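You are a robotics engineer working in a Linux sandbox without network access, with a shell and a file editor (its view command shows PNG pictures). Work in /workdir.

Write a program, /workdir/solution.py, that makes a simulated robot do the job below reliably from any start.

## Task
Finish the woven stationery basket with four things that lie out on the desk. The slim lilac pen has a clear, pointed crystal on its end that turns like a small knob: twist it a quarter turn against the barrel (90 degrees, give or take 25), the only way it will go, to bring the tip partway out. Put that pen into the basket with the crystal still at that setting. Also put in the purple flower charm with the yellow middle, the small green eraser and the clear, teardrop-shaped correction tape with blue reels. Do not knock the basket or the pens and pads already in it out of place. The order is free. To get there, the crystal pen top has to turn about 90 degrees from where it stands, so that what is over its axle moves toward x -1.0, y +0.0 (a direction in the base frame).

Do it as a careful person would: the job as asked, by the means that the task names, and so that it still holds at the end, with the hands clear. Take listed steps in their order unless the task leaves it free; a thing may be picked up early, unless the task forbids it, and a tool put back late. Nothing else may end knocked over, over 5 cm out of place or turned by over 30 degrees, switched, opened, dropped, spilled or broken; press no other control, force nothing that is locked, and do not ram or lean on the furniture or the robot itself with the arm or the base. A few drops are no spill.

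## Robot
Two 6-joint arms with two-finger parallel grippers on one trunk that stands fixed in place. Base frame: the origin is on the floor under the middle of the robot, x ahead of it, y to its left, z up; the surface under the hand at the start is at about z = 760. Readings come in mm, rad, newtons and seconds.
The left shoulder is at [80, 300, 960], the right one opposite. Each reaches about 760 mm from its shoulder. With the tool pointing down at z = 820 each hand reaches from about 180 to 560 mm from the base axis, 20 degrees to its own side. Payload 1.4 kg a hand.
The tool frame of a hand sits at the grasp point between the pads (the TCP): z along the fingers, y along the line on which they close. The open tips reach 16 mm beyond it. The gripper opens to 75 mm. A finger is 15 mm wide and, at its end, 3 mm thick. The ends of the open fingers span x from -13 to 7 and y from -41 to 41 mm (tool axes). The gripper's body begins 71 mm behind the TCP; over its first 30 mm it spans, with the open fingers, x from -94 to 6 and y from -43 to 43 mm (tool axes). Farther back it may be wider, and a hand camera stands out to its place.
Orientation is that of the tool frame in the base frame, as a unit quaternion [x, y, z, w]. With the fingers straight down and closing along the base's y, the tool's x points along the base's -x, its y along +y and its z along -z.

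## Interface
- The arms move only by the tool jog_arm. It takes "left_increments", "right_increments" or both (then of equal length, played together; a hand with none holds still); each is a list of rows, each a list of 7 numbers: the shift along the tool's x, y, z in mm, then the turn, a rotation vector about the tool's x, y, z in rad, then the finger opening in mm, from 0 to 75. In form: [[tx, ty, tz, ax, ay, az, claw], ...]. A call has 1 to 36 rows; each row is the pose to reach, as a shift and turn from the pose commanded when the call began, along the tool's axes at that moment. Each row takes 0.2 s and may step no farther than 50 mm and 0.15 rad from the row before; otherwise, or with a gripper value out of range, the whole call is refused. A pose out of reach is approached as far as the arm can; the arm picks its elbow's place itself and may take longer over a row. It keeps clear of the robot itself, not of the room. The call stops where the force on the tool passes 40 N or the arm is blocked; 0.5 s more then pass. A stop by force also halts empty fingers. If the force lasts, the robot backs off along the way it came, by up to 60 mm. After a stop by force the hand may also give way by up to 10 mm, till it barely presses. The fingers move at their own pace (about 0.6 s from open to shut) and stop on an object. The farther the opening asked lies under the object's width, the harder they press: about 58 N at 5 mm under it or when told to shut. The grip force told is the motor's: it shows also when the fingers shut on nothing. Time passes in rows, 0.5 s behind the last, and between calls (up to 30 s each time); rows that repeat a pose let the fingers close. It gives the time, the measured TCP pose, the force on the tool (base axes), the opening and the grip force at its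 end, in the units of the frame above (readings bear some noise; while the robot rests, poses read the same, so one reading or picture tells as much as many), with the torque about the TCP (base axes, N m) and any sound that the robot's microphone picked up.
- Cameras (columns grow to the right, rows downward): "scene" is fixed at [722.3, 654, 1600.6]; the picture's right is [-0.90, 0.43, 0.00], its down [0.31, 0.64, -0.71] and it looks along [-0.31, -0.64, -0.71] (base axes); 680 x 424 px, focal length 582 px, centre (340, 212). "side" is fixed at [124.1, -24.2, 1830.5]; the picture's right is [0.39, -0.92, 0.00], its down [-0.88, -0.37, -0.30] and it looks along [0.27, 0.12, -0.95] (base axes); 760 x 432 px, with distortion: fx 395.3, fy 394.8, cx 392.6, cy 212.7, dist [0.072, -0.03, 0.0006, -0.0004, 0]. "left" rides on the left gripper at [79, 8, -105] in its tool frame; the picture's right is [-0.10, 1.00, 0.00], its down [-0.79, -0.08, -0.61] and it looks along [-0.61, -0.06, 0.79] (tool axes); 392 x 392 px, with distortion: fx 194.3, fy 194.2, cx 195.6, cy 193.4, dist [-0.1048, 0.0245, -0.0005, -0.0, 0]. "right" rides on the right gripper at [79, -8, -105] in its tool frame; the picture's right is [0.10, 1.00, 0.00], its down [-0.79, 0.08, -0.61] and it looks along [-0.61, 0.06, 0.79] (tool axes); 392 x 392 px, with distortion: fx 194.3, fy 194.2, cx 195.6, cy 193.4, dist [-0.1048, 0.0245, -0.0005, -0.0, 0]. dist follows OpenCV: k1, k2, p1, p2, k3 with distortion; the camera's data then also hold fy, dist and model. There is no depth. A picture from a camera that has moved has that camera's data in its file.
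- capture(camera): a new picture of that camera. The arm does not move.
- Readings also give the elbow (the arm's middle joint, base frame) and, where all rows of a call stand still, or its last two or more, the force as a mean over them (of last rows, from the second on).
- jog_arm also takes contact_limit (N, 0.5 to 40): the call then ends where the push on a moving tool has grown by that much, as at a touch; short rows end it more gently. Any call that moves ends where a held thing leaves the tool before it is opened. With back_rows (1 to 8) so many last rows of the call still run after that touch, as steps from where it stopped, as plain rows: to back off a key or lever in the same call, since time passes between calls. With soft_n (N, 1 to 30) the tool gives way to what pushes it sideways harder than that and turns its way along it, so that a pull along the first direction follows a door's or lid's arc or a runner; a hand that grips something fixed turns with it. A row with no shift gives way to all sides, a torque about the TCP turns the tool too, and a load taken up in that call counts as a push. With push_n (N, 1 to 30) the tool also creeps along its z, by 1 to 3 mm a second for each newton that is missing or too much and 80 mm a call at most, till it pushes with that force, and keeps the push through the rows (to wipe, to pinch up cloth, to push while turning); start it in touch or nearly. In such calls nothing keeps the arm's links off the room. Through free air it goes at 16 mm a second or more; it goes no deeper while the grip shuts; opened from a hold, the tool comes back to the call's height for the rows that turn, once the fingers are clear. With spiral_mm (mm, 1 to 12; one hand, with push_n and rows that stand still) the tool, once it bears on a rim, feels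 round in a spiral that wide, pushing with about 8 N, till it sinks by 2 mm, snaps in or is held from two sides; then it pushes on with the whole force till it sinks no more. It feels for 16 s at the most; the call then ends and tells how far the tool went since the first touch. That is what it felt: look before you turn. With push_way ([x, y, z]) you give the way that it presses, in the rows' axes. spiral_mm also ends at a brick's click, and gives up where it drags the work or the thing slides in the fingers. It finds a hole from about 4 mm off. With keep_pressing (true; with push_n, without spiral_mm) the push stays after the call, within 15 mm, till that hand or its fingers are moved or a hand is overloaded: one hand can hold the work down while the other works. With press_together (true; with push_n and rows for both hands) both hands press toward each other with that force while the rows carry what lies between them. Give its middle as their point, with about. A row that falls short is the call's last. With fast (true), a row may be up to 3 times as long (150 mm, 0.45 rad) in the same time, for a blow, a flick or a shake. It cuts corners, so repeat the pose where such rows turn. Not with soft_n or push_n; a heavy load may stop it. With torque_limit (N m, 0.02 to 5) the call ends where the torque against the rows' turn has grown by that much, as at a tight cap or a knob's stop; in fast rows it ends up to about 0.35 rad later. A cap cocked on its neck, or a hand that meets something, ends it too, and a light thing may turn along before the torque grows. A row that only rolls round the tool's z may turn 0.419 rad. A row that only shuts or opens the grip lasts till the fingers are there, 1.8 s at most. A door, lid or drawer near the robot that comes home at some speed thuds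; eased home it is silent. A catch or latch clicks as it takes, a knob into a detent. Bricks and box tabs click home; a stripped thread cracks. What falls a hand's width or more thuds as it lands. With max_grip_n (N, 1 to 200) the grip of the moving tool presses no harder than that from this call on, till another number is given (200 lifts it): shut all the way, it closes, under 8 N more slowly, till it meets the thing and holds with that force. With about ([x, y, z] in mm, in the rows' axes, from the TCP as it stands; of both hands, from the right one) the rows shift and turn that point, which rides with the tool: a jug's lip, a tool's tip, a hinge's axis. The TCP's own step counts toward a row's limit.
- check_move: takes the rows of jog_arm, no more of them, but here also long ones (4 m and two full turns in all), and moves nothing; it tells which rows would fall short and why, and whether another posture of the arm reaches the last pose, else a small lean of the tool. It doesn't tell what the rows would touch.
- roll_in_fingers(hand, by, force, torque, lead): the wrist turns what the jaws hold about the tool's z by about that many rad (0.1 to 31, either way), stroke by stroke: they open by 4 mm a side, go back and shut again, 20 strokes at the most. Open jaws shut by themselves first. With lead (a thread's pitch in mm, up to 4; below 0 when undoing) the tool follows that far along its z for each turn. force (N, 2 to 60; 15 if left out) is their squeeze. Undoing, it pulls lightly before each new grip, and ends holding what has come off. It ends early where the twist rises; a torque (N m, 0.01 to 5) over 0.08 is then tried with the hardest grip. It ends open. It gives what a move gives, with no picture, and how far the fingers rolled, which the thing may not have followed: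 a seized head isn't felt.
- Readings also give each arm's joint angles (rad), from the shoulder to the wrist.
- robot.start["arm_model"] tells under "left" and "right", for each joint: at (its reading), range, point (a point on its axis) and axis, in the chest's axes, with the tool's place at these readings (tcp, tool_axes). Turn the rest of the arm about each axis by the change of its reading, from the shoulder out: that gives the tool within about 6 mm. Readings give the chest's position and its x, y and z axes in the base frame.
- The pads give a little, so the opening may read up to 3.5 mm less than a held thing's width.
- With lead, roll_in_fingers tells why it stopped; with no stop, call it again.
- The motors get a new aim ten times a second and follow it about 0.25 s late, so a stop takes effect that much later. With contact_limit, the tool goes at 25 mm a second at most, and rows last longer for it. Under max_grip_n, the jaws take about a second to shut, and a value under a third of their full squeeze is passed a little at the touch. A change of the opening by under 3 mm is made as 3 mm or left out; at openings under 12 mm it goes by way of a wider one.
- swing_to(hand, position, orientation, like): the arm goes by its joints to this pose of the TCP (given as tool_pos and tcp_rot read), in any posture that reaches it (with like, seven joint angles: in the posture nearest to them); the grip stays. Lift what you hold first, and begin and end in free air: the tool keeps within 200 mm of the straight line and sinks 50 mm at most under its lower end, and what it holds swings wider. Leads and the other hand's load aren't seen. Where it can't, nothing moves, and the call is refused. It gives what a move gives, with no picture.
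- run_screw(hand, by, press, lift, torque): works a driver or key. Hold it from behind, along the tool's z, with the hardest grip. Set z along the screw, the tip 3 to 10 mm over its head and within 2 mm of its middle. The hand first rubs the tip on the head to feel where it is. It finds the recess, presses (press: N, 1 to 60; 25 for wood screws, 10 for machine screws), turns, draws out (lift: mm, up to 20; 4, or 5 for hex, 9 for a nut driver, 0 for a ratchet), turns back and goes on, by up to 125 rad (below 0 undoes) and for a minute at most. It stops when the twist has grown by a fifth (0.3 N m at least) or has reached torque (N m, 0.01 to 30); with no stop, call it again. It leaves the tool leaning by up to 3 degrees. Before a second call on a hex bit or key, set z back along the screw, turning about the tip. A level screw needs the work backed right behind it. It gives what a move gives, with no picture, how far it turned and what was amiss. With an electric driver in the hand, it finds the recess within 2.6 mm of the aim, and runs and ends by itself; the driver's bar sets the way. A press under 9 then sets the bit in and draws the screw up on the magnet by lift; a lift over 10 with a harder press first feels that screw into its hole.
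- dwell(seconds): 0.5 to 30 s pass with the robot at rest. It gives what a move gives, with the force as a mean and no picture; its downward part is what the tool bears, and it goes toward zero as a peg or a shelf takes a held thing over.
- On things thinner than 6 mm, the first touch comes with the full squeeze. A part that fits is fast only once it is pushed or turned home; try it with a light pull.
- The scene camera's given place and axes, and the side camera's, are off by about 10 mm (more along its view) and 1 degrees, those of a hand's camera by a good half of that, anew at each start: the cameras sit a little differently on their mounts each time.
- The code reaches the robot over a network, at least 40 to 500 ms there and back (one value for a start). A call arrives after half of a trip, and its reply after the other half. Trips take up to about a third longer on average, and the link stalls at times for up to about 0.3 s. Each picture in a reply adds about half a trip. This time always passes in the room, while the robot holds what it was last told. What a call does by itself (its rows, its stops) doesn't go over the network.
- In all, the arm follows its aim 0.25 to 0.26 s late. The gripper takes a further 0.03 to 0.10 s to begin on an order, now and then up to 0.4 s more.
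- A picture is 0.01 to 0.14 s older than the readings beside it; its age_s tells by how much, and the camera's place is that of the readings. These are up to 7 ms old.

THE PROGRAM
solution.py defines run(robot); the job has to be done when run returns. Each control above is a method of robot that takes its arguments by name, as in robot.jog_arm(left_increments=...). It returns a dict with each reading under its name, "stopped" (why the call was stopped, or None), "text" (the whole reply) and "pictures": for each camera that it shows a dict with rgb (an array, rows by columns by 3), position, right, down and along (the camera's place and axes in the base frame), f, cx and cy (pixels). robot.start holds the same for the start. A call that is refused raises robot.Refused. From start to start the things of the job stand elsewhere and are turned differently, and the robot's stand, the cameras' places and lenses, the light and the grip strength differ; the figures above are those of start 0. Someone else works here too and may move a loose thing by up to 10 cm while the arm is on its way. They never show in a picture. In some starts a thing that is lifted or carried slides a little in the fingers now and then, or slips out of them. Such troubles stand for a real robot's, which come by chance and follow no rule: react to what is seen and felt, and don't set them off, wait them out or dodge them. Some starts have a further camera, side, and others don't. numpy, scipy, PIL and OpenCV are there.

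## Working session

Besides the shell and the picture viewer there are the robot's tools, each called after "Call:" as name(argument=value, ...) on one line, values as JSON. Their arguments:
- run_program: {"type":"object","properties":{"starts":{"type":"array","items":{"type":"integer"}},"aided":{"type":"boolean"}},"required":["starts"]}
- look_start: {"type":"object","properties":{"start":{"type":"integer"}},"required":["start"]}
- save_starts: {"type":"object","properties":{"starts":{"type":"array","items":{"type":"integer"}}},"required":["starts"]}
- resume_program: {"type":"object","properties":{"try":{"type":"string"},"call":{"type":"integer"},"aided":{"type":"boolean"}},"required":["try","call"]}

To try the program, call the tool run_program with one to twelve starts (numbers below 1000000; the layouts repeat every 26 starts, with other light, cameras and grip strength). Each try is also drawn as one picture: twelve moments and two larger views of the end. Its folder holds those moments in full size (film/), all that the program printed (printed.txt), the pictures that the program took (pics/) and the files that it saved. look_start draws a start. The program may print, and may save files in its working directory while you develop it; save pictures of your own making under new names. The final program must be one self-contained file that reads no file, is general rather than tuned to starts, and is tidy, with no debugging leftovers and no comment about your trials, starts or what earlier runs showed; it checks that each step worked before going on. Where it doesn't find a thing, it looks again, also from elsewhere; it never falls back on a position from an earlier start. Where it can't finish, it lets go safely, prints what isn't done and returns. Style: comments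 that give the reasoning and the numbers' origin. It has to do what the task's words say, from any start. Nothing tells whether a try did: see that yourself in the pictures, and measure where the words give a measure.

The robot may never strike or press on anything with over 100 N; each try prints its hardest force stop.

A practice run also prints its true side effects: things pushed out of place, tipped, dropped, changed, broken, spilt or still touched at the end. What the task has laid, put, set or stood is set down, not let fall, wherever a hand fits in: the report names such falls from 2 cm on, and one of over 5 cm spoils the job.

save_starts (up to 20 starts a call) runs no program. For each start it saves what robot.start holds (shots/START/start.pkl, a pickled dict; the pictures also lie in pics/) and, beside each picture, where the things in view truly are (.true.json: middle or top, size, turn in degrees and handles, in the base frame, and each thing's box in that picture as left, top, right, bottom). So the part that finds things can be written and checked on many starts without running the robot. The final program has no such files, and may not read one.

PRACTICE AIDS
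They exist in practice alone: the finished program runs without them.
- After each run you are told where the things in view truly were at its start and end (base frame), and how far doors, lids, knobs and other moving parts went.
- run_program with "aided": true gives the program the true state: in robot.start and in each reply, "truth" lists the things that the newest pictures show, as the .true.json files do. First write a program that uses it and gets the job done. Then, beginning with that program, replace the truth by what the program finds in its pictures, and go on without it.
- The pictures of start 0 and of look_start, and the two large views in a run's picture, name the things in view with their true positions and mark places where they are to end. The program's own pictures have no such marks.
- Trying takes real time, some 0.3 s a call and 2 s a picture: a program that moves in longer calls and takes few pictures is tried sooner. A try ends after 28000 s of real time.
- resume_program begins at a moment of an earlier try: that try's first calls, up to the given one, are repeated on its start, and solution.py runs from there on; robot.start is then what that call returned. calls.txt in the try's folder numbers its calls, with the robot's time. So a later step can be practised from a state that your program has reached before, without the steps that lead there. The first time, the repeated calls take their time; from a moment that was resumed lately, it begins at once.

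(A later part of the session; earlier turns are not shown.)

Call:
run_program(starts=[42,26,35,36,37,44], aided=true)

```text
start 42: the program ran to its end; ended at 575 s after 294 calls; force stops 0; side effects: none; picture: runs/023_start42/film.png
truly, at the start (base frame, mm): lilac crystal pen middle [380.0, -73.0, 764.0], turned 0.0 degrees; crystal pen top middle [381.0, -161.0, 766.0], turned to 0.0 degrees (shut 0.0, open 180.0); woven basket middle [733.0, -5.0, 809.0], turned -90.0 degrees; flower charm middle [426.0, 71.0, 766.0], turned 110.0 degrees; marbled eraser middle [329.0, 275.0, 765.0], turned -114.0 degrees; correction tape middle [431.0, -158.0, 766.0], turned 31.0 degrees; correction tape supply reel middle [439.0, -172.0, 765.0], turned to 0.0 degrees (shut 0.0, open 360.0); correction tape takeup reel middle [430.0, -156.0, 765.0], turned to 0.0 degrees (shut 0.0, open 360.0); floral pocket mirror middle [591.0, 155.0, 765.0], turned -130.0 degrees; order pad middle [635.0, 340.0, 764.0], turned -86.0 degrees; cream note card middle [590.0, 490.0, 761.0], turned -90.0 degrees; grey floral bag clip lever middle [620.0, 68.0, 781.0], turned to -0.0 degrees (shut 0.0, open 20.0); long marker cap middle [621.0, -68.0, 775.0], turned 83.0 degrees; grey floral bag clip middle [622.0, 70.0, 775.0], turned -55.0 degrees; lemon print bag clip lever middle [627.0, 32.0, 781.0], turned to -0.0 degrees (shut 0.0, open 20.0); pink flower magnet middle [688.0, 98.0, 783.0], turned -90.0 degrees
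truly, at the end (base frame, mm): lilac crystal pen middle [769.0, -31.0, 782.0], turned 155.0 degrees; crystal pen top middle [730.0, -109.0, 785.0], turned to 92.3 degrees (shut 0.0, open 180.0); woven basket middle [733.0, -5.0, 809.0], turned -90.0 degrees; flower charm middle [709.0, -54.0, 782.0], turned 165.0 degrees; marbled eraser middle [703.0, -16.0, 787.0], turned -26.0 degrees; correction tape middle [733.0, 14.0, 775.0], turned -112.0 degrees; cream note card middle [590.0, 490.0, 761.0], turned -90.0 degrees; order pad middle [635.0, 340.0, 764.0], turned -86.0 degrees; floral pocket mirror middle [591.0, 155.0, 765.0], turned -130.0 degrees; paper flower middle [640.0, 585.0, 760.0], turned -80.0 degrees; green note card middle [690.0, 490.0, 761.0], turned -90.0 degrees; ink pad lid middle [584.0, 680.0, 775.0], turned to -0.0 degrees (shut 0.0, open 178.0); ink pad middle [584.0, 680.0, 767.0], turned -90.0 degrees; blue card offcut middle [660.0, -620.0, 760.0], turned -28.0 degrees
truly, parts that move: crystal pen top turns from 0 (shut) to 180 (open) degrees: 0 at the start, 0 to 92.3 on the way, 92.3 at the end; correction tape supply reel turns from 0 (shut) to 360 (open) degrees: 0 at the start, 0 to 0 on the way, -0 at the end; correction tape takeup reel turns from 0 (shut) to 360 (open) degrees: 0 at the start, 0 to 0 on the way, -0 at the end; grey floral bag clip lever turns from 0 (shut) to 20 (open) degrees: -0 at the start, -0 to -0 on the way, -0 at the end; lemon print bag clip lever turns from 0 (shut) to 20 (open) degrees: -0 at the start, -0 to -0 on the way, -0 at the end; ink pad lid turns from 0 (shut) to 178 (open) degrees: -0 at the start, -0 to -0 on the way, -0 at the end; tie-dye memo pad cover turns from 0 (shut) to 190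 (open) degrees: -0 at the start, -0 to -0 on the way, -0 at the end; floral pen button slides from 0 (shut) to 5 (open) mm: -0 at the start, -0 to -0 on the way, -0 at the end
75.3]
lifted 25.9 [320.3 275.  833.7] #133 true [323. 274. 823.] in tool [-3.1 -0.3 10.6] 
drop eraser left (-50, -15) 23 [-23.1  75.7  24.6  34.7  -0.7 -85.3]
low [678.7 -15.3 819.4] [-1.5 -1.  -2. ] #140 true [686. -14. 813.] in tool [-4.2  0.6  8.8] 
touched [683.8 -17.5 803.5] [ 6.3 -4.4 -4.4] #141 true [691. -17. 798.] in tool [-3.4  0.   8.4] 
PLACED eraser left planned 23 moved [ 12.   1. -11.] rel [-30. -11. -22.]
search pen right 0.05 [391.5 -94.5 760. ]
look pen 0.0 0.01 off [-12.6  12.3 103.7]
look pen 0.0 0.02 off [-0.5  2.8 37.8]
touched [377.7 -63.3 778.6] [18.2  1.9 18.6]
gripped 6.1 [383.3 -61.7 778.2]
lifted 6.1 [378.6 -66.8 828.3] #170 true [383. -77. 813.] in tool [ 9.8 -4.4 15.6] 
   [stopped] 172 stopped in row 12 (right hand): the held thing left the tool; the commanded pose is now the measured one
Trouble: stopped in row 12 (right hand): the held thing left the tool; the commanded pose is now the measured one.
search pen right 0.03 [346.2 -82.1 760. ]
look pen 0.0 0.02 off [ 11.   10.3 103.5]
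look pen 0.0 0.01 off [ 1.5 -1.8 37.3]
touched [344.4 -74.7 780.3] [16.   1.9 20.3]
gripped 6.1 [342.3 -72.4 780.1]
lifted 6.1 [339.5 -67.4 826.7] #203 true [346. -63. 809.] in tool [-7.9 -1.  17.6] 
   ends [array([86. ,  1.3, 12. ])]
presented left 1.0 grip 41.995734791085425 #206 true [386.  81. 835.] in tool [-10.1   1.7  13.7] 
   strips [2, 1, 1, 1] best (4, -1.1475658925401728)
pen at [-5.6 18.   0.1] [-3.4 -1.1 -1.1] vs true [-14.5   5.   -4. ]
   strips [1, 1, 2] best (3, -0.8185429799892777)
pen at [-4.3 -1.9  1.5] [ 0.5 -0.3 -0.1] vs true [-13.4   8.3  -7.5]
before (array([370.5,  35.9, 929. ]), array([-0.1, -0.4,  0.9]), 0.1)
closed 11.5 (array([369.3,  37.1, 929.1]), array([-0.1, -0.4,  0.9]), 0.1)
twisted 23 11.5 (array([370.3,  37.9, 928. ]), array([-0.1, -0.4,  0.9]), 22.1)
twisted 46 11.5 (array([371.4,  37.9, 927. ]), array([-0.1, -0.4,  0.9]), 44.9)
twisted 70 11.2 (array([371.4,  37.9, 926. ]), array([-0.1, -0.4,  0.9]), 68.6)
twisted 94 11.2 (array([371.3,  37.9, 926. ]), array([-0.1, -0.4,  0.9]), 92.3)
drop pen left (-10, -60) 43 [-21.8  82.9  24.8   7.4  -2.1 -97. ]
low [732.7 -23.3 840.1] [ 0.9 -1.2  5.5] #251 true [743. -18. 835.] in tool [-9.2  0.6  8.7] 
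touched [737.9 -25.6 804.6] [  8.5  -4.5 -15.5] #253 true [749. -20. 801.] in tool [-9.6 -0.8  8.7] 
PLACED pen left planned 43 moved [ 20. -11. -19.] rel [ 36. -26. -27.]
MOVED [('teal highlighter', 4, 2), ('teal highlighter cap', 4, 2), ('floral washi tape', 3, 0)]

start 26: the program ran to its end; ended at 540 s after 306 calls; force stops 0; side effects: none; picture: runs/023_start26/film.png
truly, at the start (base frame, mm): lilac crystal pen middle [330.0, -23.0, 764.0], turned 0.0 degrees; crystal pen top middle [331.0, -111.0, 766.0], turned to 0.0 degrees (shut 0.0, open 180.0); woven basket middle [683.0, 45.0, 809.0], turned -90.0 degrees; flower charm middle [303.0, 321.0, 766.0], turned -164.0 degrees; marbled eraser middle [233.0, 302.0, 765.0], turned -163.0 degrees; correction tape middle [397.0, -177.0, 766.0], turned -134.0 degrees; correction tape takeup reel middle [398.0, -179.0, 765.0], turned to 0.0 degrees (shut 0.0, open 360.0); correction tape supply reel middle [385.0, -166.0, 765.0], turned to 0.0 degrees (shut 0.0, open 360.0); floral pocket mirror middle [541.0, 205.0, 765.0], turned -130.0 degrees; order pad middle [585.0, 390.0, 764.0], turned -86.0 degrees; grey floral bag clip lever middle [570.0, 118.0, 781.0], turned to -0.0 degrees (shut 0.0, open 20.0); grey floral bag clip middle [572.0, 120.0, 775.0], turned -55.0 degrees; lemon print bag clip lever middle [577.0, 82.0, 781.0], turned to -0.0 degrees (shut 0.0, open 20.0); pink flower magnet middle [638.0, 148.0, 783.0], turned -90.0 degrees; lemon print bag clip middle [580.0, 83.0, 775.0], turned -69.0 degrees; cream note card middle [540.0, 540.0, 761.0], turned -90.0 degrees
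truly, at the end (base frame, mm): lilac crystal pen middle [605.0, -7.0, 785.0], turned -33.0 degrees; crystal pen top middle [653.0, 66.0, 787.0], turned to 94.0 degrees (shut 0.0, open 180.0); woven basket middle [683.0, 45.0, 809.0], turned -90.0 degrees; flower charm middle [646.0, 4.0, 782.0], turned -107.0 degrees; marbled eraser middle [679.0, 54.0, 780.0], turned 143.0 degrees; correction tape middle [714.0, 30.0, 782.0], turned 41.0 degrees; order pad middle [585.0, 390.0, 764.0], turned -86.0 degrees; cream note card middle [540.0, 540.0, 761.0], turned -90.0 degrees; floral pocket mirror middle [541.0, 205.0, 765.0], turned -130.0 degrees; blue card offcut middle [610.0, -570.0, 760.0], turned -28.0 degrees; green note card middle [640.0, 540.0, 761.0], turned -90.0 degrees; paper flower middle [590.0, 635.0, 760.0], turned -80.0 degrees; grey floral bag clip lever middle [569.0, 118.0, 781.0], turned to -0.0 degrees (shut 0.0, open 20.0); grey floral bag clip middle [571.0, 120.0, 775.0], turned -55.0 degrees; box lid middle [570.0, -710.0, 857.0], turned -90.0 degrees; gift box middle [570.0, -710.0, 808.0], turned -90.0 degrees
truly, parts that move: crystal pen top turns from 0 (shut) to 180 (open) degrees: 0 at the start, 0 to 94 on the way, 94 at the end; correction tape takeup reel turns from 0 (shut) to 360 (open) degrees: 0 at the start, 0 to 0 on the way, 0 at the end; correction tape supply reel turns from 0 (shut) to 360 (open) degrees: 0 at the start, 0 to 0 on the way, 0 at the end; grey floral bag clip lever turns from 0 (shut) to 20 (open) degrees: -0 at the start, -0 to -0 on the way, -0 at the end; lemon print bag clip lever turns from 0 (shut) to 20 (open) degrees: -0 at the start, -0 to -0 on the way, -0 at the end; label maker power key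 slides from 0 (shut) to 2 (open) mm: -0 at the start, -0 to -0 on the way, -0 at the end; biscuit clip lever turns from 0 (shut) to 16 (open) degrees: -0 at the start, -0 to -0 on the way, -0 at the end; ink pad lid turns from 0 (shut) to 178 (open) degrees: -0 at the start, -0 to -0 on the way, -0 at the end
r left 0.07 [239.3 315.6 760. ]
look eraser 0.0 0.04 off [-11.2  -9.3 101.7]
look eraser 0.0 0.05 off [ 2.  -3.6 37.9]
look eraser 0.0 0.04 off [ 0.2  0.5 37.6]
touched [234.2 300.3 776.4] [ 1.8 -2.4 16.4]
gripped 24.8 [238.7 301.3 776.1]
lifted 24.8 [233.8 302.7 839.5] #168 true [233. 307. 828.] in tool [ 4.1  1.4 11.5] 
drop eraser left (-30, 15) 16 [-24.9  73.   22.2  56.2  -4.6  94.4]
low [657.9  53.7 821.6] [-0.9 -1.3  6.6] #175 true [665.  59. 803.] in tool [ 8.8 -6.6 17.4] 
touched [666.8  50.  803.2] [10.8 -6.2  0.7] #177 true [675.  54. 786.] in tool [ 8.1 -5.3 16.9] 
PLACED eraser left planned 16 moved [ 3. -1. -6.] rel [ -4.   8. -29.]
search pen right 0.49 [339.6 -74.1 760. ]
search pen right 0.07 [336.2 -43.3 760. ]
look pen 0.0 0.04 off [-21.   -6.7 104.5]
look pen 0.0 0.04 off [-0.7 -5.4 39. ]
look pen 0.0 0.05 off [ 1.1  0.7 38.1]
touched [327.5 -53.1 778.8] [-10.2  -4.2  19. ]
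gripped 6.2 [328.8 -53.7 778.7]
lifted 6.2 [327.1 -48.6 826. ] #214 true [332. -20. 810.] in tool [28.4  6.1 16. ] 
   ends [array([59. ,  0.9, 12.1])]
presented left -1.0 grip 59.0136888796153 #220 true [348.  86. 827.] in tool [21.9  2.9 11. ] 
   strips [2, 1, 1, 1] best (4, -0.6285713123864058)
pen at [ 5.4 12.1  3.1] [-1.3  2.4  0.9] vs true [-6.6  0.8  0.4]
   strips [1, 1, 2] best (3, -1.0875865954321868)
pen at [-3.6 -1.6  2.1] [-0.5 -0.4 -0.3] vs true [-5.3  3.8 -2.9]
before (array([336.6,  43.5, 925.3]), array([-0.1, -0.4,  0.9]), -0.0)
closed 10.6 (array([336.6,  44.6, 925.3]), array([-0.1, -0.4,  0.9]), 0.4)
twisted 23 10.6 (array([337.7,  45.4, 924.3]), array([-0.1, -0.4,  0.9]), 22.9)
twisted 46 10.6 (array([338.8,  46.4, 924.3]), array([-0.1, -0.4,  0.9]), 46.7)
twisted 70 10.6 (array([337.6,  46.3, 923.2]), array([-0.1, -0.4,  0.9]), 70.6)
twisted 93 10.6 (array([338.6,  46.2, 923.2]), array([-0.1, -0.4,  0.9]), 94.0)
drop pen left (-50, 0) 16 [-22.2  70.6  27.1  53.9  -5.9 -67.2]
low [614.  11. 815.] [ 2.6 -1.7  4.1] #264 true [601.   2. 793.] in tool [17.9 12.4 16.1] 
touched [618.8   3.9 809.3] [ 10.3 -10.   10.4] #265 true [606.  -7. 788.] in tool [18.9 11.5 15.7] 
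PLACED pen left planned 16 moved [-1.  0. -4.] rel [-78. -52. -24.]
MOVED [('long marker cap', 5, 0), ('flower sticky note pad', 4, 1), ('floral click pen', 9, 0), ('teal highlighter', 6, 2), ('white pencil', 6, 0), ('black twin marker', 5, 0), ('beaded pen', 2, -2), ('giant paper clip', 15, 0), ('teal highlighter cap', 6, 2), ('floral pen button', 10, 0), ('magenta washi tape', 2, 2)]

start 35: the program ran to its end; ended at 535 s after 302 calls; force stops 0; side effects: none; picture: runs/023_start35/film.png
truly, at the start (base frame, mm): lilac crystal pen middle [330.0, -23.0, 764.0], turned 0.0 degrees; crystal pen top middle [331.0, -111.0, 766.0], turned to 0.0 degrees (shut 0.0, open 180.0); woven basket middle [683.0, 45.0, 809.0], turned -90.0 degrees; flower charm middle [382.0, 132.0, 766.0], turned -23.0 degrees; marbled eraser middle [411.0, 350.0, 765.0], turned 19.0 degrees; correction tape middle [258.0, -240.0, 766.0], turned 11.0 degrees; correction tape supply reel middle [262.0, -257.0, 765.0], turned to -0.0 degrees (shut 0.0, open 360.0); correction tape takeup reel middle [258.0, -238.0, 765.0], turned to -0.0 degrees (shut 0.0, open 360.0); floral pocket mirror middle [541.0, 205.0, 765.0], turned -130.0 degrees; order pad middle [585.0, 390.0, 764.0], turned -86.0 degrees; grey floral bag clip lever middle [570.0, 118.0, 781.0], turned to -0.0 degrees (shut 0.0, open 20.0); grey floral bag clip middle [572.0, 120.0, 775.0], turned -55.0 degrees; lemon print bag clip lever middle [577.0, 82.0, 781.0], turned to -0.0 degrees (shut 0.0, open 20.0); pink flower magnet middle [638.0, 148.0, 783.0], turned -90.0 degrees; cream note card middle [540.0, 540.0, 761.0], turned -90.0 degrees; lemon print bag clip middle [580.0, 83.0, 775.0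], turned -69.0 degrees
truly, at the end (base frame, mm): lilac crystal pen middle [619.0, -32.0, 784.0], turned -52.0 degrees; crystal pen top middle [677.0, 33.0, 795.0], turned to 94.5 degrees (shut 0.0, open 180.0); woven basket middle [683.0, 45.0, 809.0], turned -90.0 degrees; flower charm middle [661.0, -2.0, 783.0], turned 22.0 degrees; marbled eraser middle [627.0, 17.0, 783.0], turned 158.0 degrees; correction tape middle [675.0, 57.0, 781.0], turned -124.0 degrees; order pad middle [585.0, 390.0, 764.0], turned -86.0 degrees; cream note card middle [540.0, 540.0, 761.0], turned -90.0 degrees; floral pocket mirror middle [541.0, 205.0, 765.0], turned -130.0 degrees; blue card offcut middle [610.0, -570.0, 760.0], turned -28.0 degrees; green note card middle [640.0, 540.0, 761.0], turned -90.0 degrees; paper flower middle [590.0, 635.0, 760.0], turned -80.0 degrees; grey floral bag clip lever middle [569.0, 118.0, 781.0], turned to -0.0 degrees (shut 0.0, open 20.0); grey floral bag clip middle [571.0, 120.0, 775.0], turned -55.0 degrees; box lid middle [570.0, -710.0, 857.0], turned -90.0 degrees; gift box middle [570.0, -710.0, 808.0], turned -90.0 degrees
truly, parts that move: crystal pen top turns from 0 (shut) to 180 (open) degrees: 0 at the start, 0 to 94.5 on the way, 94.5 at the end; correction tape supply reel turns from 0 (shut) to 360 (open) degrees: -0 at the start, -0 to -0 on the way, 0 at the end; correction tape takeup reel turns from 0 (shut) to 360 (open) degrees: -0 at the start, -0 to -0 on the way, -0 at the end; grey floral bag clip lever turns from 0 (shut) to 20 (open) degrees: -0 at the start, -0 to -0 on the way, -0 at the end; lemon print bag clip lever turns from 0 (shut) to 20 (open) degrees: -0 at the start, -0 to -0 on the way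, -0 at the end; label maker power key slides from 0 (shut) to 2 (open) mm: -0 at the start, -0 to -0 on the way, -0 at the end; biscuit clip lever turns from 0 (shut) to 16 (open) degrees: -0 at the start, -0 to -0 on the way, -0 at the end; ink pad lid turns from 0 (shut) to 178 (open) degrees: -0 at the start, -0 to -0 on the way, -0 at the end
10.3  6.1 10.8] #137 true [649.  43. 803.] in tool [-0.3 -2.8 13. ] 
PLACED tape right planned 16 moved [ 10.  23. -25.] rel [-22.  21. -30.]
search eraser left 0.07 [410.5 355.7 760. ]
look eraser 0.0 0.03 off [ -8.1   0.1 104.7]
look eraser 0.0 0.06 off [ 1.3 -2.9 37.7]
touched [422. 351. 775.] [ 2.4 -7.6 14.8]
gripped 24.8 [422. 351. 775.]
lifted 24.8 [416.5 350.5 827.7] #165 true [412. 353. 817.] in tool [ 3.7 -3.4 10.7] 
drop eraser left (-60, 0) 15 [-23.8  71.8  22.7  60.9   4.9 -92.6]
low [622.1  18.5 812.4] [-0.6 -0.7 -1.4] #171 true [630.  24. 797.] in tool [-6.8  1.9 16.7] 
touched [624.7  16.2 807.7] [ 4.8 -4.2  6.1] #172 true [633.  21. 793.] in tool [-6.5  1.3 16.3] 
PLACED eraser left planned 15 moved [-1. -2. -2.] rel [-52. -26. -18.]
search pen right 0.78 [341.7 -61.4 760. ]
search pen right 0.09 [330.9 -29.3 760. ]
look pen 0.0 0.06 off [-39.7  -6.3 104.7]
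look pen 0.0 0.04 off [ -1.9   1.  105.4]
look pen 0.0 0.05 off [ 4.1  0.2 39.2]
look pen 0.0 0.06 off [ 0.8  1.6 36.6]
touched [333.  -54.7 777.1] [-10.9  -4.7  17.3]
gripped 6.1 [329.1 -54.1 776.9]
lifted 6.1 [327.  -49.  824.5] #212 true [330. -19. 811.] in tool [30.1  0.9 13.6] 
   ends [array([58. ,  0.5, 12. ])]
presented left -1.0 grip 57.99945056618035 #218 true [335.  92. 822.] in tool [25.6 -5.8  9.8] 
   strips [1, 1, 1, 1] best (4, -3.3562639277454753)
pen at [ 7.8  9.9 -4.8] [ 8.1 -1.9 -0.5] vs true [-2.6  1.8 -0.8]
   strips [1, 1, 2] best (3, -3.2364197874054543)
pen at [-1.3 -2.8  1.9] [0.7 0.6 0.3] vs true [-0.6  3.8 -3.5]
before (array([335.9,  44.6, 919. ]), array([-0. , -0.4,  0.9]), -0.0)
closed 10.8 (array([334.8,  45.8, 920.1]), array([-0. , -0.4,  0.9]), 0.5)
twisted 22 10.8 (array([337.1,  45.6, 918. ]), array([ 0. , -0.4,  0.9]), 22.5)
twisted 46 10.8 (array([337. ,  45.4, 917.9]), array([ 0. , -0.5,  0.9]), 46.5)
twisted 70 10.8 (array([337. ,  45.4, 918. ]), array([ 0. , -0.5,  0.9]), 70.2)
twisted 93 10.8 (array([337. ,  45.3, 917.9]), array([ 0. , -0.5,  0.9]), 93.9)
drop pen left (-50, 0) 16 [-24.   72.   24.4  55.1  -5.9 -67.3]
low [607.3  -7.3 818.4] [ 2.6 -1.8  8. ] #260 true [603. -18. 800.] in tool [12.5  4.5 17.2] 
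touched [614.8 -10.4 803.8] [13.  -6.2  5.4] #261 true [611. -23. 786.] in tool [13.6  3.3 17.2] 
PLACED pen left planned 16 moved [ 7. -7. -1.] rel [-64. -77. -25.]
MOVED [('long marker cap', 6, 2), ('teal highlighter', 4, 2), ('white pencil', 5, 2), ('black twin marker', 4, 2), ('giant paper clip', 4, -1), ('teal highlighter cap', 5, 2)]

start 36: the program ran to its end; ended at 527 s after 287 calls; force stops 0; side effects: none; picture: runs/023_start36/film.png
truly, at the start (base frame, mm): lilac crystal pen middle [380.0, -23.0, 764.0], turned 0.0 degrees; crystal pen top middle [381.0, -111.0, 766.0], turned to 0.0 degrees (shut 0.0, open 180.0); woven basket middle [733.0, 45.0, 809.0], turned -90.0 degrees; flower charm middle [364.0, 198.0, 766.0], turned 40.0 degrees; marbled eraser middle [297.0, 307.0, 765.0], turned 97.0 degrees; correction tape middle [501.0, -280.0, 766.0], turned 46.0 degrees; correction tape takeup reel middle [500.0, -278.0, 765.0], turned to -0.0 degrees (shut 0.0, open 360.0); correction tape supply reel middle [513.0, -291.0, 765.0], turned to -0.0 degrees (shut 0.0, open 360.0); floral pocket mirror middle [591.0, 205.0, 765.0], turned -130.0 degrees; order pad middle [635.0, 390.0, 764.0], turned -86.0 degrees; grey floral bag clip lever middle [620.0, 118.0, 781.0], turned to -0.0 degrees (shut 0.0, open 20.0); grey floral bag clip middle [622.0, 120.0, 775.0], turned -55.0 degrees; cream note card middle [590.0, 540.0, 761.0], turned -90.0 degrees; lemon print bag clip lever middle [627.0, 82.0, 781.0], turned to -0.0 degrees (shut 0.0, open 20.0); lemon print bag clip middle [630.0, 83.0, 775.0], turned -69.0 degrees; pink flower magnet middle [688.0, 148.0, 783.0], turned -90.0 degrees
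truly, at the end (base frame, mm): lilac crystal pen middle [676.0, 16.0, 787.0], turned 140.0 degrees; crystal pen top middle [732.0, 84.0, 785.0], turned to 89.2 degrees (shut 0.0, open 180.0); woven basket middle [733.0, 45.0, 809.0], turned -90.0 degrees; flower charm middle [727.0, 5.0, 778.0], turned 96.0 degrees; marbled eraser middle [699.0, 14.0, 784.0], turned 143.0 degrees; correction tape middle [735.0, -15.0, 789.0], turned -161.0 degrees; cream note card middle [590.0, 540.0, 761.0], turned -90.0 degrees; order pad middle [635.0, 390.0, 764.0], turned -86.0 degrees; floral pocket mirror middle [591.0, 205.0, 765.0], turned -130.0 degrees; blue card offcut middle [660.0, -570.0, 760.0], turned -28.0 degrees; green note card middle [690.0, 540.0, 761.0], turned -90.0 degrees; paper flower middle [640.0, 635.0, 760.0], turned -80.0 degrees; grey floral bag clip lever middle [619.0, 118.0, 781.0], turned to -0.0 degrees (shut 0.0, open 20.0); box lid middle [620.0, -710.0, 857.0], turned -90.0 degrees; grey floral bag clip middle [621.0, 120.0, 775.0], turned -55.0 degrees; ink pad lid middle [584.0, 730.0, 775.0], turned to -0.0 degrees (shut 0.0, open 178.0)
truly, parts that move: crystal pen top turns from 0 (shut) to 180 (open) degrees: 0 at the start, 0 to 89.2 on the way, 89.2 at the end; correction tape takeup reel turns from 0 (shut) to 360 (open) degrees: -0 at the start, -0 to -0 on the way, -0 at the end; correction tape supply reel turns from 0 (shut) to 360 (open) degrees: -0 at the start, -0.1 to -0 on the way, -0.1 at the end; grey floral bag clip lever turns from 0 (shut) to 20 (open) degrees: -0 at the start, -0 to -0 on the way, -0 at the end; lemon print bag clip lever turns from 0 (shut) to 20 (open) degrees: -0 at the start, -0 to -0 on the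 way, -0 at the end; label maker power key slides from 0 (shut) to 2 (open) mm: -0 at the start, -0 to -0 on the way, -0 at the end; ink pad lid turns from 0 (shut) to 178 (open) degrees: -0 at the start, -0 to -0 on the way, -0 at the end; tie-dye memo pad cover turns from 0 (shut) to 190 (open) degrees: -0 at the start, -0 to -0 on the way, -0 at the end
-11. -32. -13.]
search eraser left 0.43 [297.  310.9 760. ]
search eraser left 0.21 [297.9 307.8 760. ]
search eraser left 0.03 [291.5 299.  760. ]
look eraser 0.0 0.03 off [-2.8  2.5 99.8]
look eraser 0.0 0.05 off [ 0.5  3.3 38.1]
look eraser 0.0 0.05 off [-0.   0.2 37.2]
touched [294.  305.  776.4] [ 1.2  0.2 16.4]
gripped 24.8 [295.3 303.6 775.7]
lifted 24.8 [289.9 304.3 836.8] #154 true [292. 305. 826.] in tool [-2.4  0.5 10.7] 
drop eraser left (-60, -15) 18 [-21.8  74.2  22.6  46.9   8.  -88.7]
low [676.6  31.2 826.4] [ 0.8 -0.6  9.7] #159 true [686.  33. 815.] in tool [-3.1  0.7 14.5] 
touched [685.1  26.9 805.5] [12.1 -6.   1.8] #161 true [695.  28. 795.] in tool [-2.7  0.3 14.2] 
PLACED eraser left planned 18 moved [  3. -10.  -9.] rel [-34. -29. -23.]
search pen right 0.19 [371.1 -64.6 760. ]
look pen 0.0 0.05 off [ 10.5   5.  102.7]
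look pen 0.0 0.04 off [ 3.9  1.2 35.5]
look pen 0.0 0.04 off [ 1.2  0.2 39.3]
touched [386.3 -41.7 777.6] [-10.9  -5.4  17.7]
gripped 6.1 [378.5 -41.2 776.7]
lifted 6.1 [376.  -36.1 823.6] #195 true [376. -18. 810.] in tool [18.1 -0.7 13.6] 
   ends [array([53. ,  0.9, 12.1])]
presented left -1.0 grip 52.992736734956125 #201 true [386.  87. 827.] in tool [20.  -5.3 13.7] 
   strips [1, 1, 1, 1] best (4, -1.4401959465041594)
pen at [ 1.2 15.8 -0.8] [ 2.  -1.6 -0.6] vs true [-14.1   3.8  -1.4]
   strips [2, 1, 1] best (3, -4.256106284966053)
pen at [ 0.6 -2.1  1. ] [ 0.2 -0.2 -0.1] vs true [-12.4   2.8  -1.9]
before (array([382. ,  38.2, 922.8]), array([-0.1, -0.5,  0.9]), 0.0)
closed 10.8 (array([382.1,  39.4, 922.9]), array([-0. , -0.5,  0.9]), -0.0)
twisted 22 10.8 (array([383.1,  39.1, 920.7]), array([-0. , -0.5,  0.9]), 21.1)
twisted 46 10.8 (array([383.1,  38.9, 919.6]), array([-0. , -0.5,  0.9]), 44.0)
twisted 70 10.8 (array([384.1,  38.7, 919.6]), array([-0. , -0.5,  0.9]), 66.5)
twisted 93 10.8 (array([384. ,  39.8, 918.6]), array([-0.1, -0.5,  0.9]), 89.2)
drop pen left (-40, 15) 28 [-17.6  74.1  23.9  41.9  -9.7 -66.7]
low [673.5  34.6 823.4] [ 2.9 -1.1  2. ] #244 true [674.  20. 808.] in tool [12.8  1.6 16.9] 
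touched [680.2  28.6 799.1] [12.4 -8.  -9.5] #246 true [681.  12. 786.] in tool [13.7 -0.4 16.1] 
PLACED pen left planned 28 moved [-4.  4.  1.] rel [-57. -29. -22.]
MOVED [('long marker cap', 3, 0), ('white pencil', 4, 0), ('floral click pen', 12, 6), ('teal highlighter', 12, 7), ('black twin marker', 3, 0), ('giant paper clip', 16, 10), ('teal highlighter cap', 18, 7), ('floral pen button', 18, 0)]

start 37: the program ran to its end; ended at 524 s after 268 calls; force stops 0; side effects: none; picture: runs/023_start37/film.png
truly, at the start (base frame, mm): lilac crystal pen middle [380.0, -23.0, 764.0], turned 0.0 degrees; crystal pen top middle [381.0, -111.0, 766.0], turned to 0.0 degrees (shut 0.0, open 180.0); woven basket middle [733.0, 45.0, 809.0], turned -90.0 degrees; flower charm middle [409.0, 186.0, 766.0], turned 10.0 degrees; marbled eraser middle [492.0, 443.0, 765.0], turned -28.0 degrees; correction tape middle [435.0, -384.0, 766.0], turned 161.0 degrees; correction tape supply reel middle [441.0, -368.0, 765.0], turned to -0.0 degrees (shut 0.0, open 360.0); correction tape takeup reel middle [434.0, -386.0, 765.0], turned to 0.0 degrees (shut 0.0, open 360.0); floral pocket mirror middle [591.0, 205.0, 765.0], turned -130.0 degrees; order pad middle [635.0, 390.0, 764.0], turned -86.0 degrees; grey floral bag clip lever middle [620.0, 118.0, 781.0], turned to -0.0 degrees (shut 0.0, open 20.0); grey floral bag clip middle [622.0, 120.0, 775.0], turned -55.0 degrees; cream note card middle [590.0, 540.0, 761.0], turned -90.0 degrees; lemon print bag clip lever middle [627.0, 82.0, 781.0], turned to -0.0 degrees (shut 0.0, open 20.0); lemon print bag clip middle [630.0, 83.0, 775.0], turned -69.0 degrees; pink flower magnet middle [688.0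, 148.0, 783.0], turned -90.0 degrees
truly, at the end (base frame, mm): lilac crystal pen middle [672.0, 8.0, 783.0], turned 136.0 degrees; crystal pen top middle [728.0, 76.0, 789.0], turned to 86.8 degrees (shut 0.0, open 180.0); woven basket middle [733.0, 45.0, 809.0], turned -90.0 degrees; flower charm middle [736.0, 5.0, 778.0], turned 81.0 degrees; marbled eraser middle [714.0, 19.0, 784.0], turned -8.0 degrees; correction tape middle [760.0, -20.0, 788.0], turned -152.0 degrees; cream note card middle [590.0, 540.0, 761.0], turned -90.0 degrees; order pad middle [635.0, 390.0, 764.0], turned -86.0 degrees; floral pocket mirror middle [591.0, 205.0, 765.0], turned -130.0 degrees; blue card offcut middle [660.0, -570.0, 760.0], turned -28.0 degrees; green note card middle [690.0, 540.0, 761.0], turned -90.0 degrees; paper flower middle [640.0, 635.0, 760.0], turned -80.0 degrees; grey floral bag clip lever middle [619.0, 118.0, 781.0], turned to -0.0 degrees (shut 0.0, open 20.0); box lid middle [620.0, -710.0, 857.0], turned -90.0 degrees; grey floral bag clip middle [621.0, 120.0, 775.0], turned -55.0 degrees; ink pad lid middle [584.0, 730.0, 775.0], turned to -0.0 degrees (shut 0.0, open 178.0)
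truly, parts that move: crystal pen top turns from 0 (shut) to 180 (open) degrees: 0 at the start, 0 to 86.8 on the way, 86.8 at the end; correction tape supply reel turns from 0 (shut) to 360 (open) degrees: -0 at the start, -0.1 to -0 on the way, -0.1 at the end; correction tape takeup reel turns from 0 (shut) to 360 (open) degrees: 0 at the start, 0 to 0 on the way, -0 at the end; grey floral bag clip lever turns from 0 (shut) to 20 (open) degrees: -0 at the start, -0 to -0 on the way, -0 at the end; lemon print bag clip lever turns from 0 (shut) to 20 (open) degrees: -0 at the start, -0 to -0 on the way, -0 at the end; label maker power key slides from 0 (shut) to 2 (open) mm: -0 at the start, -0 to -0 on the way, -0 at the end; ink pad lid turns from 0 (shut) to 178 (open) degrees: -0 at the start, -0 to -0 on the way, -0 at the end; tie-dye memo pad cover turns from 0 (shut) to 190 (open) degrees: -0 at the start, -0 to -0 on the way, -0 at the end
8 815.8] [ 9.6  7.8 -7.5] #100 true [723.  -5. 801.] in tool [12.3  7.3 12.1] 
PLACED tape right planned 36 moved [  9.   4. -11.] rel [  0. -46. -19.]
search eraser left 0.09 [493.2 439.9 760. ]
look eraser 0.0 0.05 off [  1.6   2.7 104.6]
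look eraser 0.0 0.03 off [-3.   0.5 36.3]
touched [495.3 448.4 777.2] [ 4.2  3.7 17.1]
gripped 25.2 [492.9 448.5 776.9]
lifted 25.2 [488.4 446.4 823. ] #127 true [489. 441. 810.] in tool [ 4.8 -2.6 13. ] 
drop eraser left (-40, -15) 19 [-21.7  76.1  21.9  41.7   8.4 -95.8]
low [696.7  26.1 819. ] [ 1.9 -1.3  1.4] #133 true [704.  22. 810.] in tool [ 2.9  0.1 11.9] 
touched [706.5  21.1 798. ] [14.5 -7.4 -6.2] #135 true [715.  16. 790.] in tool [ 3.5 -0.8 12.2] 
PLACED eraser left planned 19 moved [-1.  3. -6.] rel [-19. -27. -25.]
search pen right 0.22 [370.3 -60.7 760. ]
search pen right 0.1 [378.5 -40.6 760. ]
look pen 0.0 0.02 off [-12.5  -3.9 104.4]
look pen 0.0 0.04 off [ 0.8  0.7 34.7]
touched [384.  -45.1 778.3] [-10.3  -5.5  18.4]
gripped 6.1 [374.2 -44.6 777.1]
lifted 6.1 [371.6 -38.7 822.6] #170 true [371. -18. 808.] in tool [20.7 -1.4 14.6] 
   ends [array([57. , -0.2, 12. ])]
presented left -1.0 grip 57.00427169980766 #176 true [391.  89. 824.] in tool [23.5 -5.4 12. ] 
   strips [1, 1, 1, 2] best (4, -1.3741517684792828)
pen at [ 0.5 11.5 -2.4] [ 1.2 -1.6 -0.7] vs true [-9.8  3.9 -1.2]
   strips [2, 1, 1] best (3, -4.321001055171174)
pen at [ 0.7 -1.7  2. ] [0.3 0.5 0.3] vs true [-8.   2.6 -3. ]
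before (array([382.4,  40.3, 919.8]), array([-0.1, -0.5,  0.9]), -0.0)
closed 11.2 (array([381.5,  40.4, 919.9]), array([-0.1, -0.5,  0.9]), -0.0)
twisted 22 10.9 (array([383.5,  41.3, 918.8]), array([-0.1, -0.5,  0.9]), 18.3)
twisted 46 10.9 (array([384.6,  41.1, 917.7]), array([-0.1, -0.5,  0.9]), 40.7)
twisted 69 10.9 (array([384.5,  40.9, 917.6]), array([-0.1, -0.5,  0.9]), 63.4)
twisted 93 10.9 (array([384.3,  40.8, 916.5]), array([-0.1, -0.5,  0.9]), 86.7)
drop pen left (-40, 15) 28 [-17.9  74.8  22.6  42.5  -9.7 -66.7]
low [670.6  30.1 823.3] [ 0.7 -1.3  1.8] #225 true [668.  13. 810.] in tool [16.3  0.3 14.5] 
touched [678.1  25.3 795.1] [ 10.9  -7.  -13.5] #227 true [675.   8. 785.] in tool [16.4 -1.1 11.9] 
PLACED pen left planned 28 moved [-3.  1. -2.] rel [-61. -37. -26.]
MOVED [('long marker cap', 8, 2), ('white pencil', 2, 0), ('floral click pen', 14, 8), ('teal highlighter', 23, 9), ('black twin marker', 6, 2), ('teal highlighter cap', 29, 9), ('clear pencil cap', 3, 0), ('floral pen button', 23, 0)]

start 44: the program ran to its end; ended at 694 s after 429 calls; force stops 0; side effects: none; picture: runs/023_start44/film.png
truly, at the start (base frame, mm): lilac crystal pen middle [330.0, -23.0, 764.0], turned 0.0 degrees; crystal pen top middle [331.0, -111.0, 766.0], turned to 0.0 degrees (shut 0.0, open 180.0); woven basket middle [683.0, 45.0, 809.0], turned -90.0 degrees; flower charm middle [321.0, 352.0, 766.0], turned -52.0 degrees; marbled eraser middle [263.0, 235.0, 765.0], turned -118.0 degrees; correction tape middle [265.0, -267.0, 766.0], turned 66.0 degrees; correction tape supply reel middle [281.0, -274.0, 765.0], turned to -0.0 degrees (shut 0.0, open 360.0); correction tape takeup reel middle [264.0, -266.0, 765.0],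 turned to -0.0 degrees (shut 0.0, open 360.0); floral pocket mirror middle [541.0, 205.0, 765.0], turned -130.0 degrees; order pad middle [585.0, 390.0, 764.0], turned -86.0 degrees; grey floral bag clip lever middle [570.0, 118.0, 781.0], turned to -0.0 degrees (shut 0.0, open 20.0); grey floral bag clip middle [572.0, 120.0, 775.0], turned -55.0 degrees; lemon print bag clip lever middle [577.0, 82.0, 781.0], turned to -0.0 degrees (shut 0.0, open 20.0); pink flower magnet middle [638.0, 148.0, 783.0], turned -90.0 degrees; cream note card middle [540.0, 540.0, 761.0], turned -90.0 degrees; lemon print bag clip middle [580.0, 83.0, 775.0], turned -69.0 degrees
truly, at the end (base frame, mm): lilac crystal pen middle [626.0, 35.0, 799.0], turned -92.0 degrees; crystal pen top middle [691.0, 90.0, 782.0], turned to 89.2 degrees (shut 0.0, open 180.0); woven basket middle [683.0, 45.0, 809.0], turned -90.0 degrees; flower charm middle [652.0, 59.0, 781.0], turned 5.0 degrees; marbled eraser middle [628.0, 26.0, 787.0], turned -12.0 degrees; correction tape middle [658.0, -14.0, 784.0], turned -145.0 degrees; order pad middle [585.0, 390.0, 764.0], turned -86.0 degrees; cream note card middle [540.0, 540.0, 761.0], turned -90.0 degrees; floral pocket mirror middle [541.0, 205.0, 765.0], turned -130.0 degrees; blue card offcut middle [610.0, -570.0, 760.0], turned -28.0 degrees; green note card middle [640.0, 540.0, 761.0], turned -90.0 degrees; paper flower middle [590.0, 635.0, 760.0], turned -80.0 degrees; grey floral bag clip lever middle [569.0, 118.0, 781.0], turned to -0.0 degrees (shut 0.0, open 20.0); box lid middle [570.0, -710.0, 857.0], turned -90.0 degrees; grey floral bag clip middle [571.0, 120.0, 775.0], turned -55.0 degrees; gift box middle [570.0, -710.0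, 808.0], turned -90.0 degrees
truly, parts that move: crystal pen top turns from 0 (shut) to 180 (open) degrees: 0 at the start, 0 to 89.2 on the way, 89.2 at the end; correction tape supply reel turns from 0 (shut) to 360 (open) degrees: -0 at the start, -0.2 to -0 on the way, -0.2 at the end; correction tape takeup reel turns from 0 (shut) to 360 (open) degrees: -0 at the start, -0 to -0 on the way, -0 at the end; grey floral bag clip lever turns from 0 (shut) to 20 (open) degrees: -0 at the start, -0 to -0 on the way, -0 at the end; lemon print bag clip lever turns from 0 (shut) to 20 (open) degrees: -0 at the start, -0 to -0 on the way, -0 at the end; label maker power key slides from 0 (shut) to 2 (open) mm: -0 at the start, -0 to -0 on the way, -0 at the end; biscuit clip lever turns from 0 (shut) to 16 (open) degrees: -0 at the start, -0 to -0 on the way, -0 at the end; ink pad lid turns from 0 (shut) to 178 (open) degrees: -0 at the start, -0 to -0 on the way, -0 at the end
.2 38.8]
look pen 0.0 0.06 off [-0.1  0.9 36.7]
touched [334.1 -54.1 782. ] [-12.2  -4.6  22.2]
gripped 6.2 [339.2 -56.5 781.9]
   [stopped] 236 stopped in row 6 (left hand): the held thing left the tool; the commanded pose is now the measured one
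Trouble: stopped in row 6 (left hand): the held thing left the tool; the commanded pose is now the measured one.
search pen right 0.05 [268.6 -11.3 760. ]
look pen 0.0 0.04 off [-17.2  16.6 104.9]
look pen 0.0 0.06 off [-3.9 -3.6 37.9]
look pen 0.0 0.06 off [-6.7  2.8 38.2]
look pen 0.0 0.06 off [-7.   2.4 37.7]
look pen 0.0 None off None
look pen 0.5 0.03 off [-14.4 -12.2  38.9]
look pen 0.0 0.06 off [-11.1   0.5  38.3]
look pen 0.0 1.2 off [-41.1  51.   38.2]
look pen 0.5 0.03 off [-11.7 -17.   38.5]
look pen 0.0 0.04 off [-7.9  2.7 39.2]
Trouble: the hand does not come to rest over the pen.
search pen right 0.05 [269.1 -10.6 760. ]
look pen 0.0 0.02 off [  8.9 -11.6 106.7]
look pen 0.0 1.71 off [-29.6  49.8  39. ]
look pen 0.5 0.03 off [  0.  -19.5  37.5]
look pen 0.0 0.03 off [ 2.3 -0.8 38. ]
touched [284.4 -20.5 779.1] [13.9  5.6 19.1]
gripped 6.2 [287.6 -23.5 779.1]
lifted 6.2 [285.1 -19.1 831.2] #336 true [294.  -1. 816.] in tool [-19.8   4.5  15.1] 
   ends [array([83. , -0.8, 12. ])]
presented left 1.0 grip 44.995896882049664 #340 true [349.  89. 838.] in tool [-11.1  -7.9   1.7] 
   strips [1, 1, 1, 1] best (4, -1.2677530213764416)
pen at [17.7 22.3  0.2] [ 3.9 -1.1 -0.2] vs true [-10.5   2.5   0.4]
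   strips [1, 1, 1] best (3, -2.107901665147118)
pen at [ 2.6 -4.1  1.7] [0.9 0.3 0.2] vs true [-8.   0.2 -2.7]
before (array([344.1,  43.8, 933.1]), array([-0. , -0.4,  0.9]), 0.0)
closed 11.1 (array([344.1,  44.9, 933.2]), array([-0. , -0.4,  0.9]), -0.0)
twisted 22 10.9 (array([345.1,  43.6, 931. ]), array([-0. , -0.4,  0.9]), 19.2)
twisted 46 10.9 (array([345.1,  43.5, 930. ]), array([-0. , -0.4,  0.9]), 42.3)
twisted 70 10.9 (array([346.3,  43.4, 928.9]), array([-0. , -0.5,  0.9]), 65.7)
twisted 93 10.9 (array([347.3,  43.3, 928.9]), array([-0. , -0.5,  0.9]), 89.2)
drop pen left (-30, 15) 28 [-28.6  70.9  22.5  65.7  -2.1 111.5]
low [626.8  30.2 822.4] [ 0.7 -1.2 -1.2] #387 true [620.  31. 802.] in tool [ -6.8 -11.8  16.6] 
touched [631.1  27.5 817.7] [ 7.5 -5.3  6.2] #388 true [625.  29. 797.] in tool [ -6.  -12.4  16.6] 
PLACED pen left planned 28 moved [1. 6. 2.] rel [-57. -10. -10.]
MOVED [('teal highlighter', 7, 2), ('beaded pen', 5, 0), ('giant paper clip', 2, 2), ('teal highlighter cap', 6, 2)]
```

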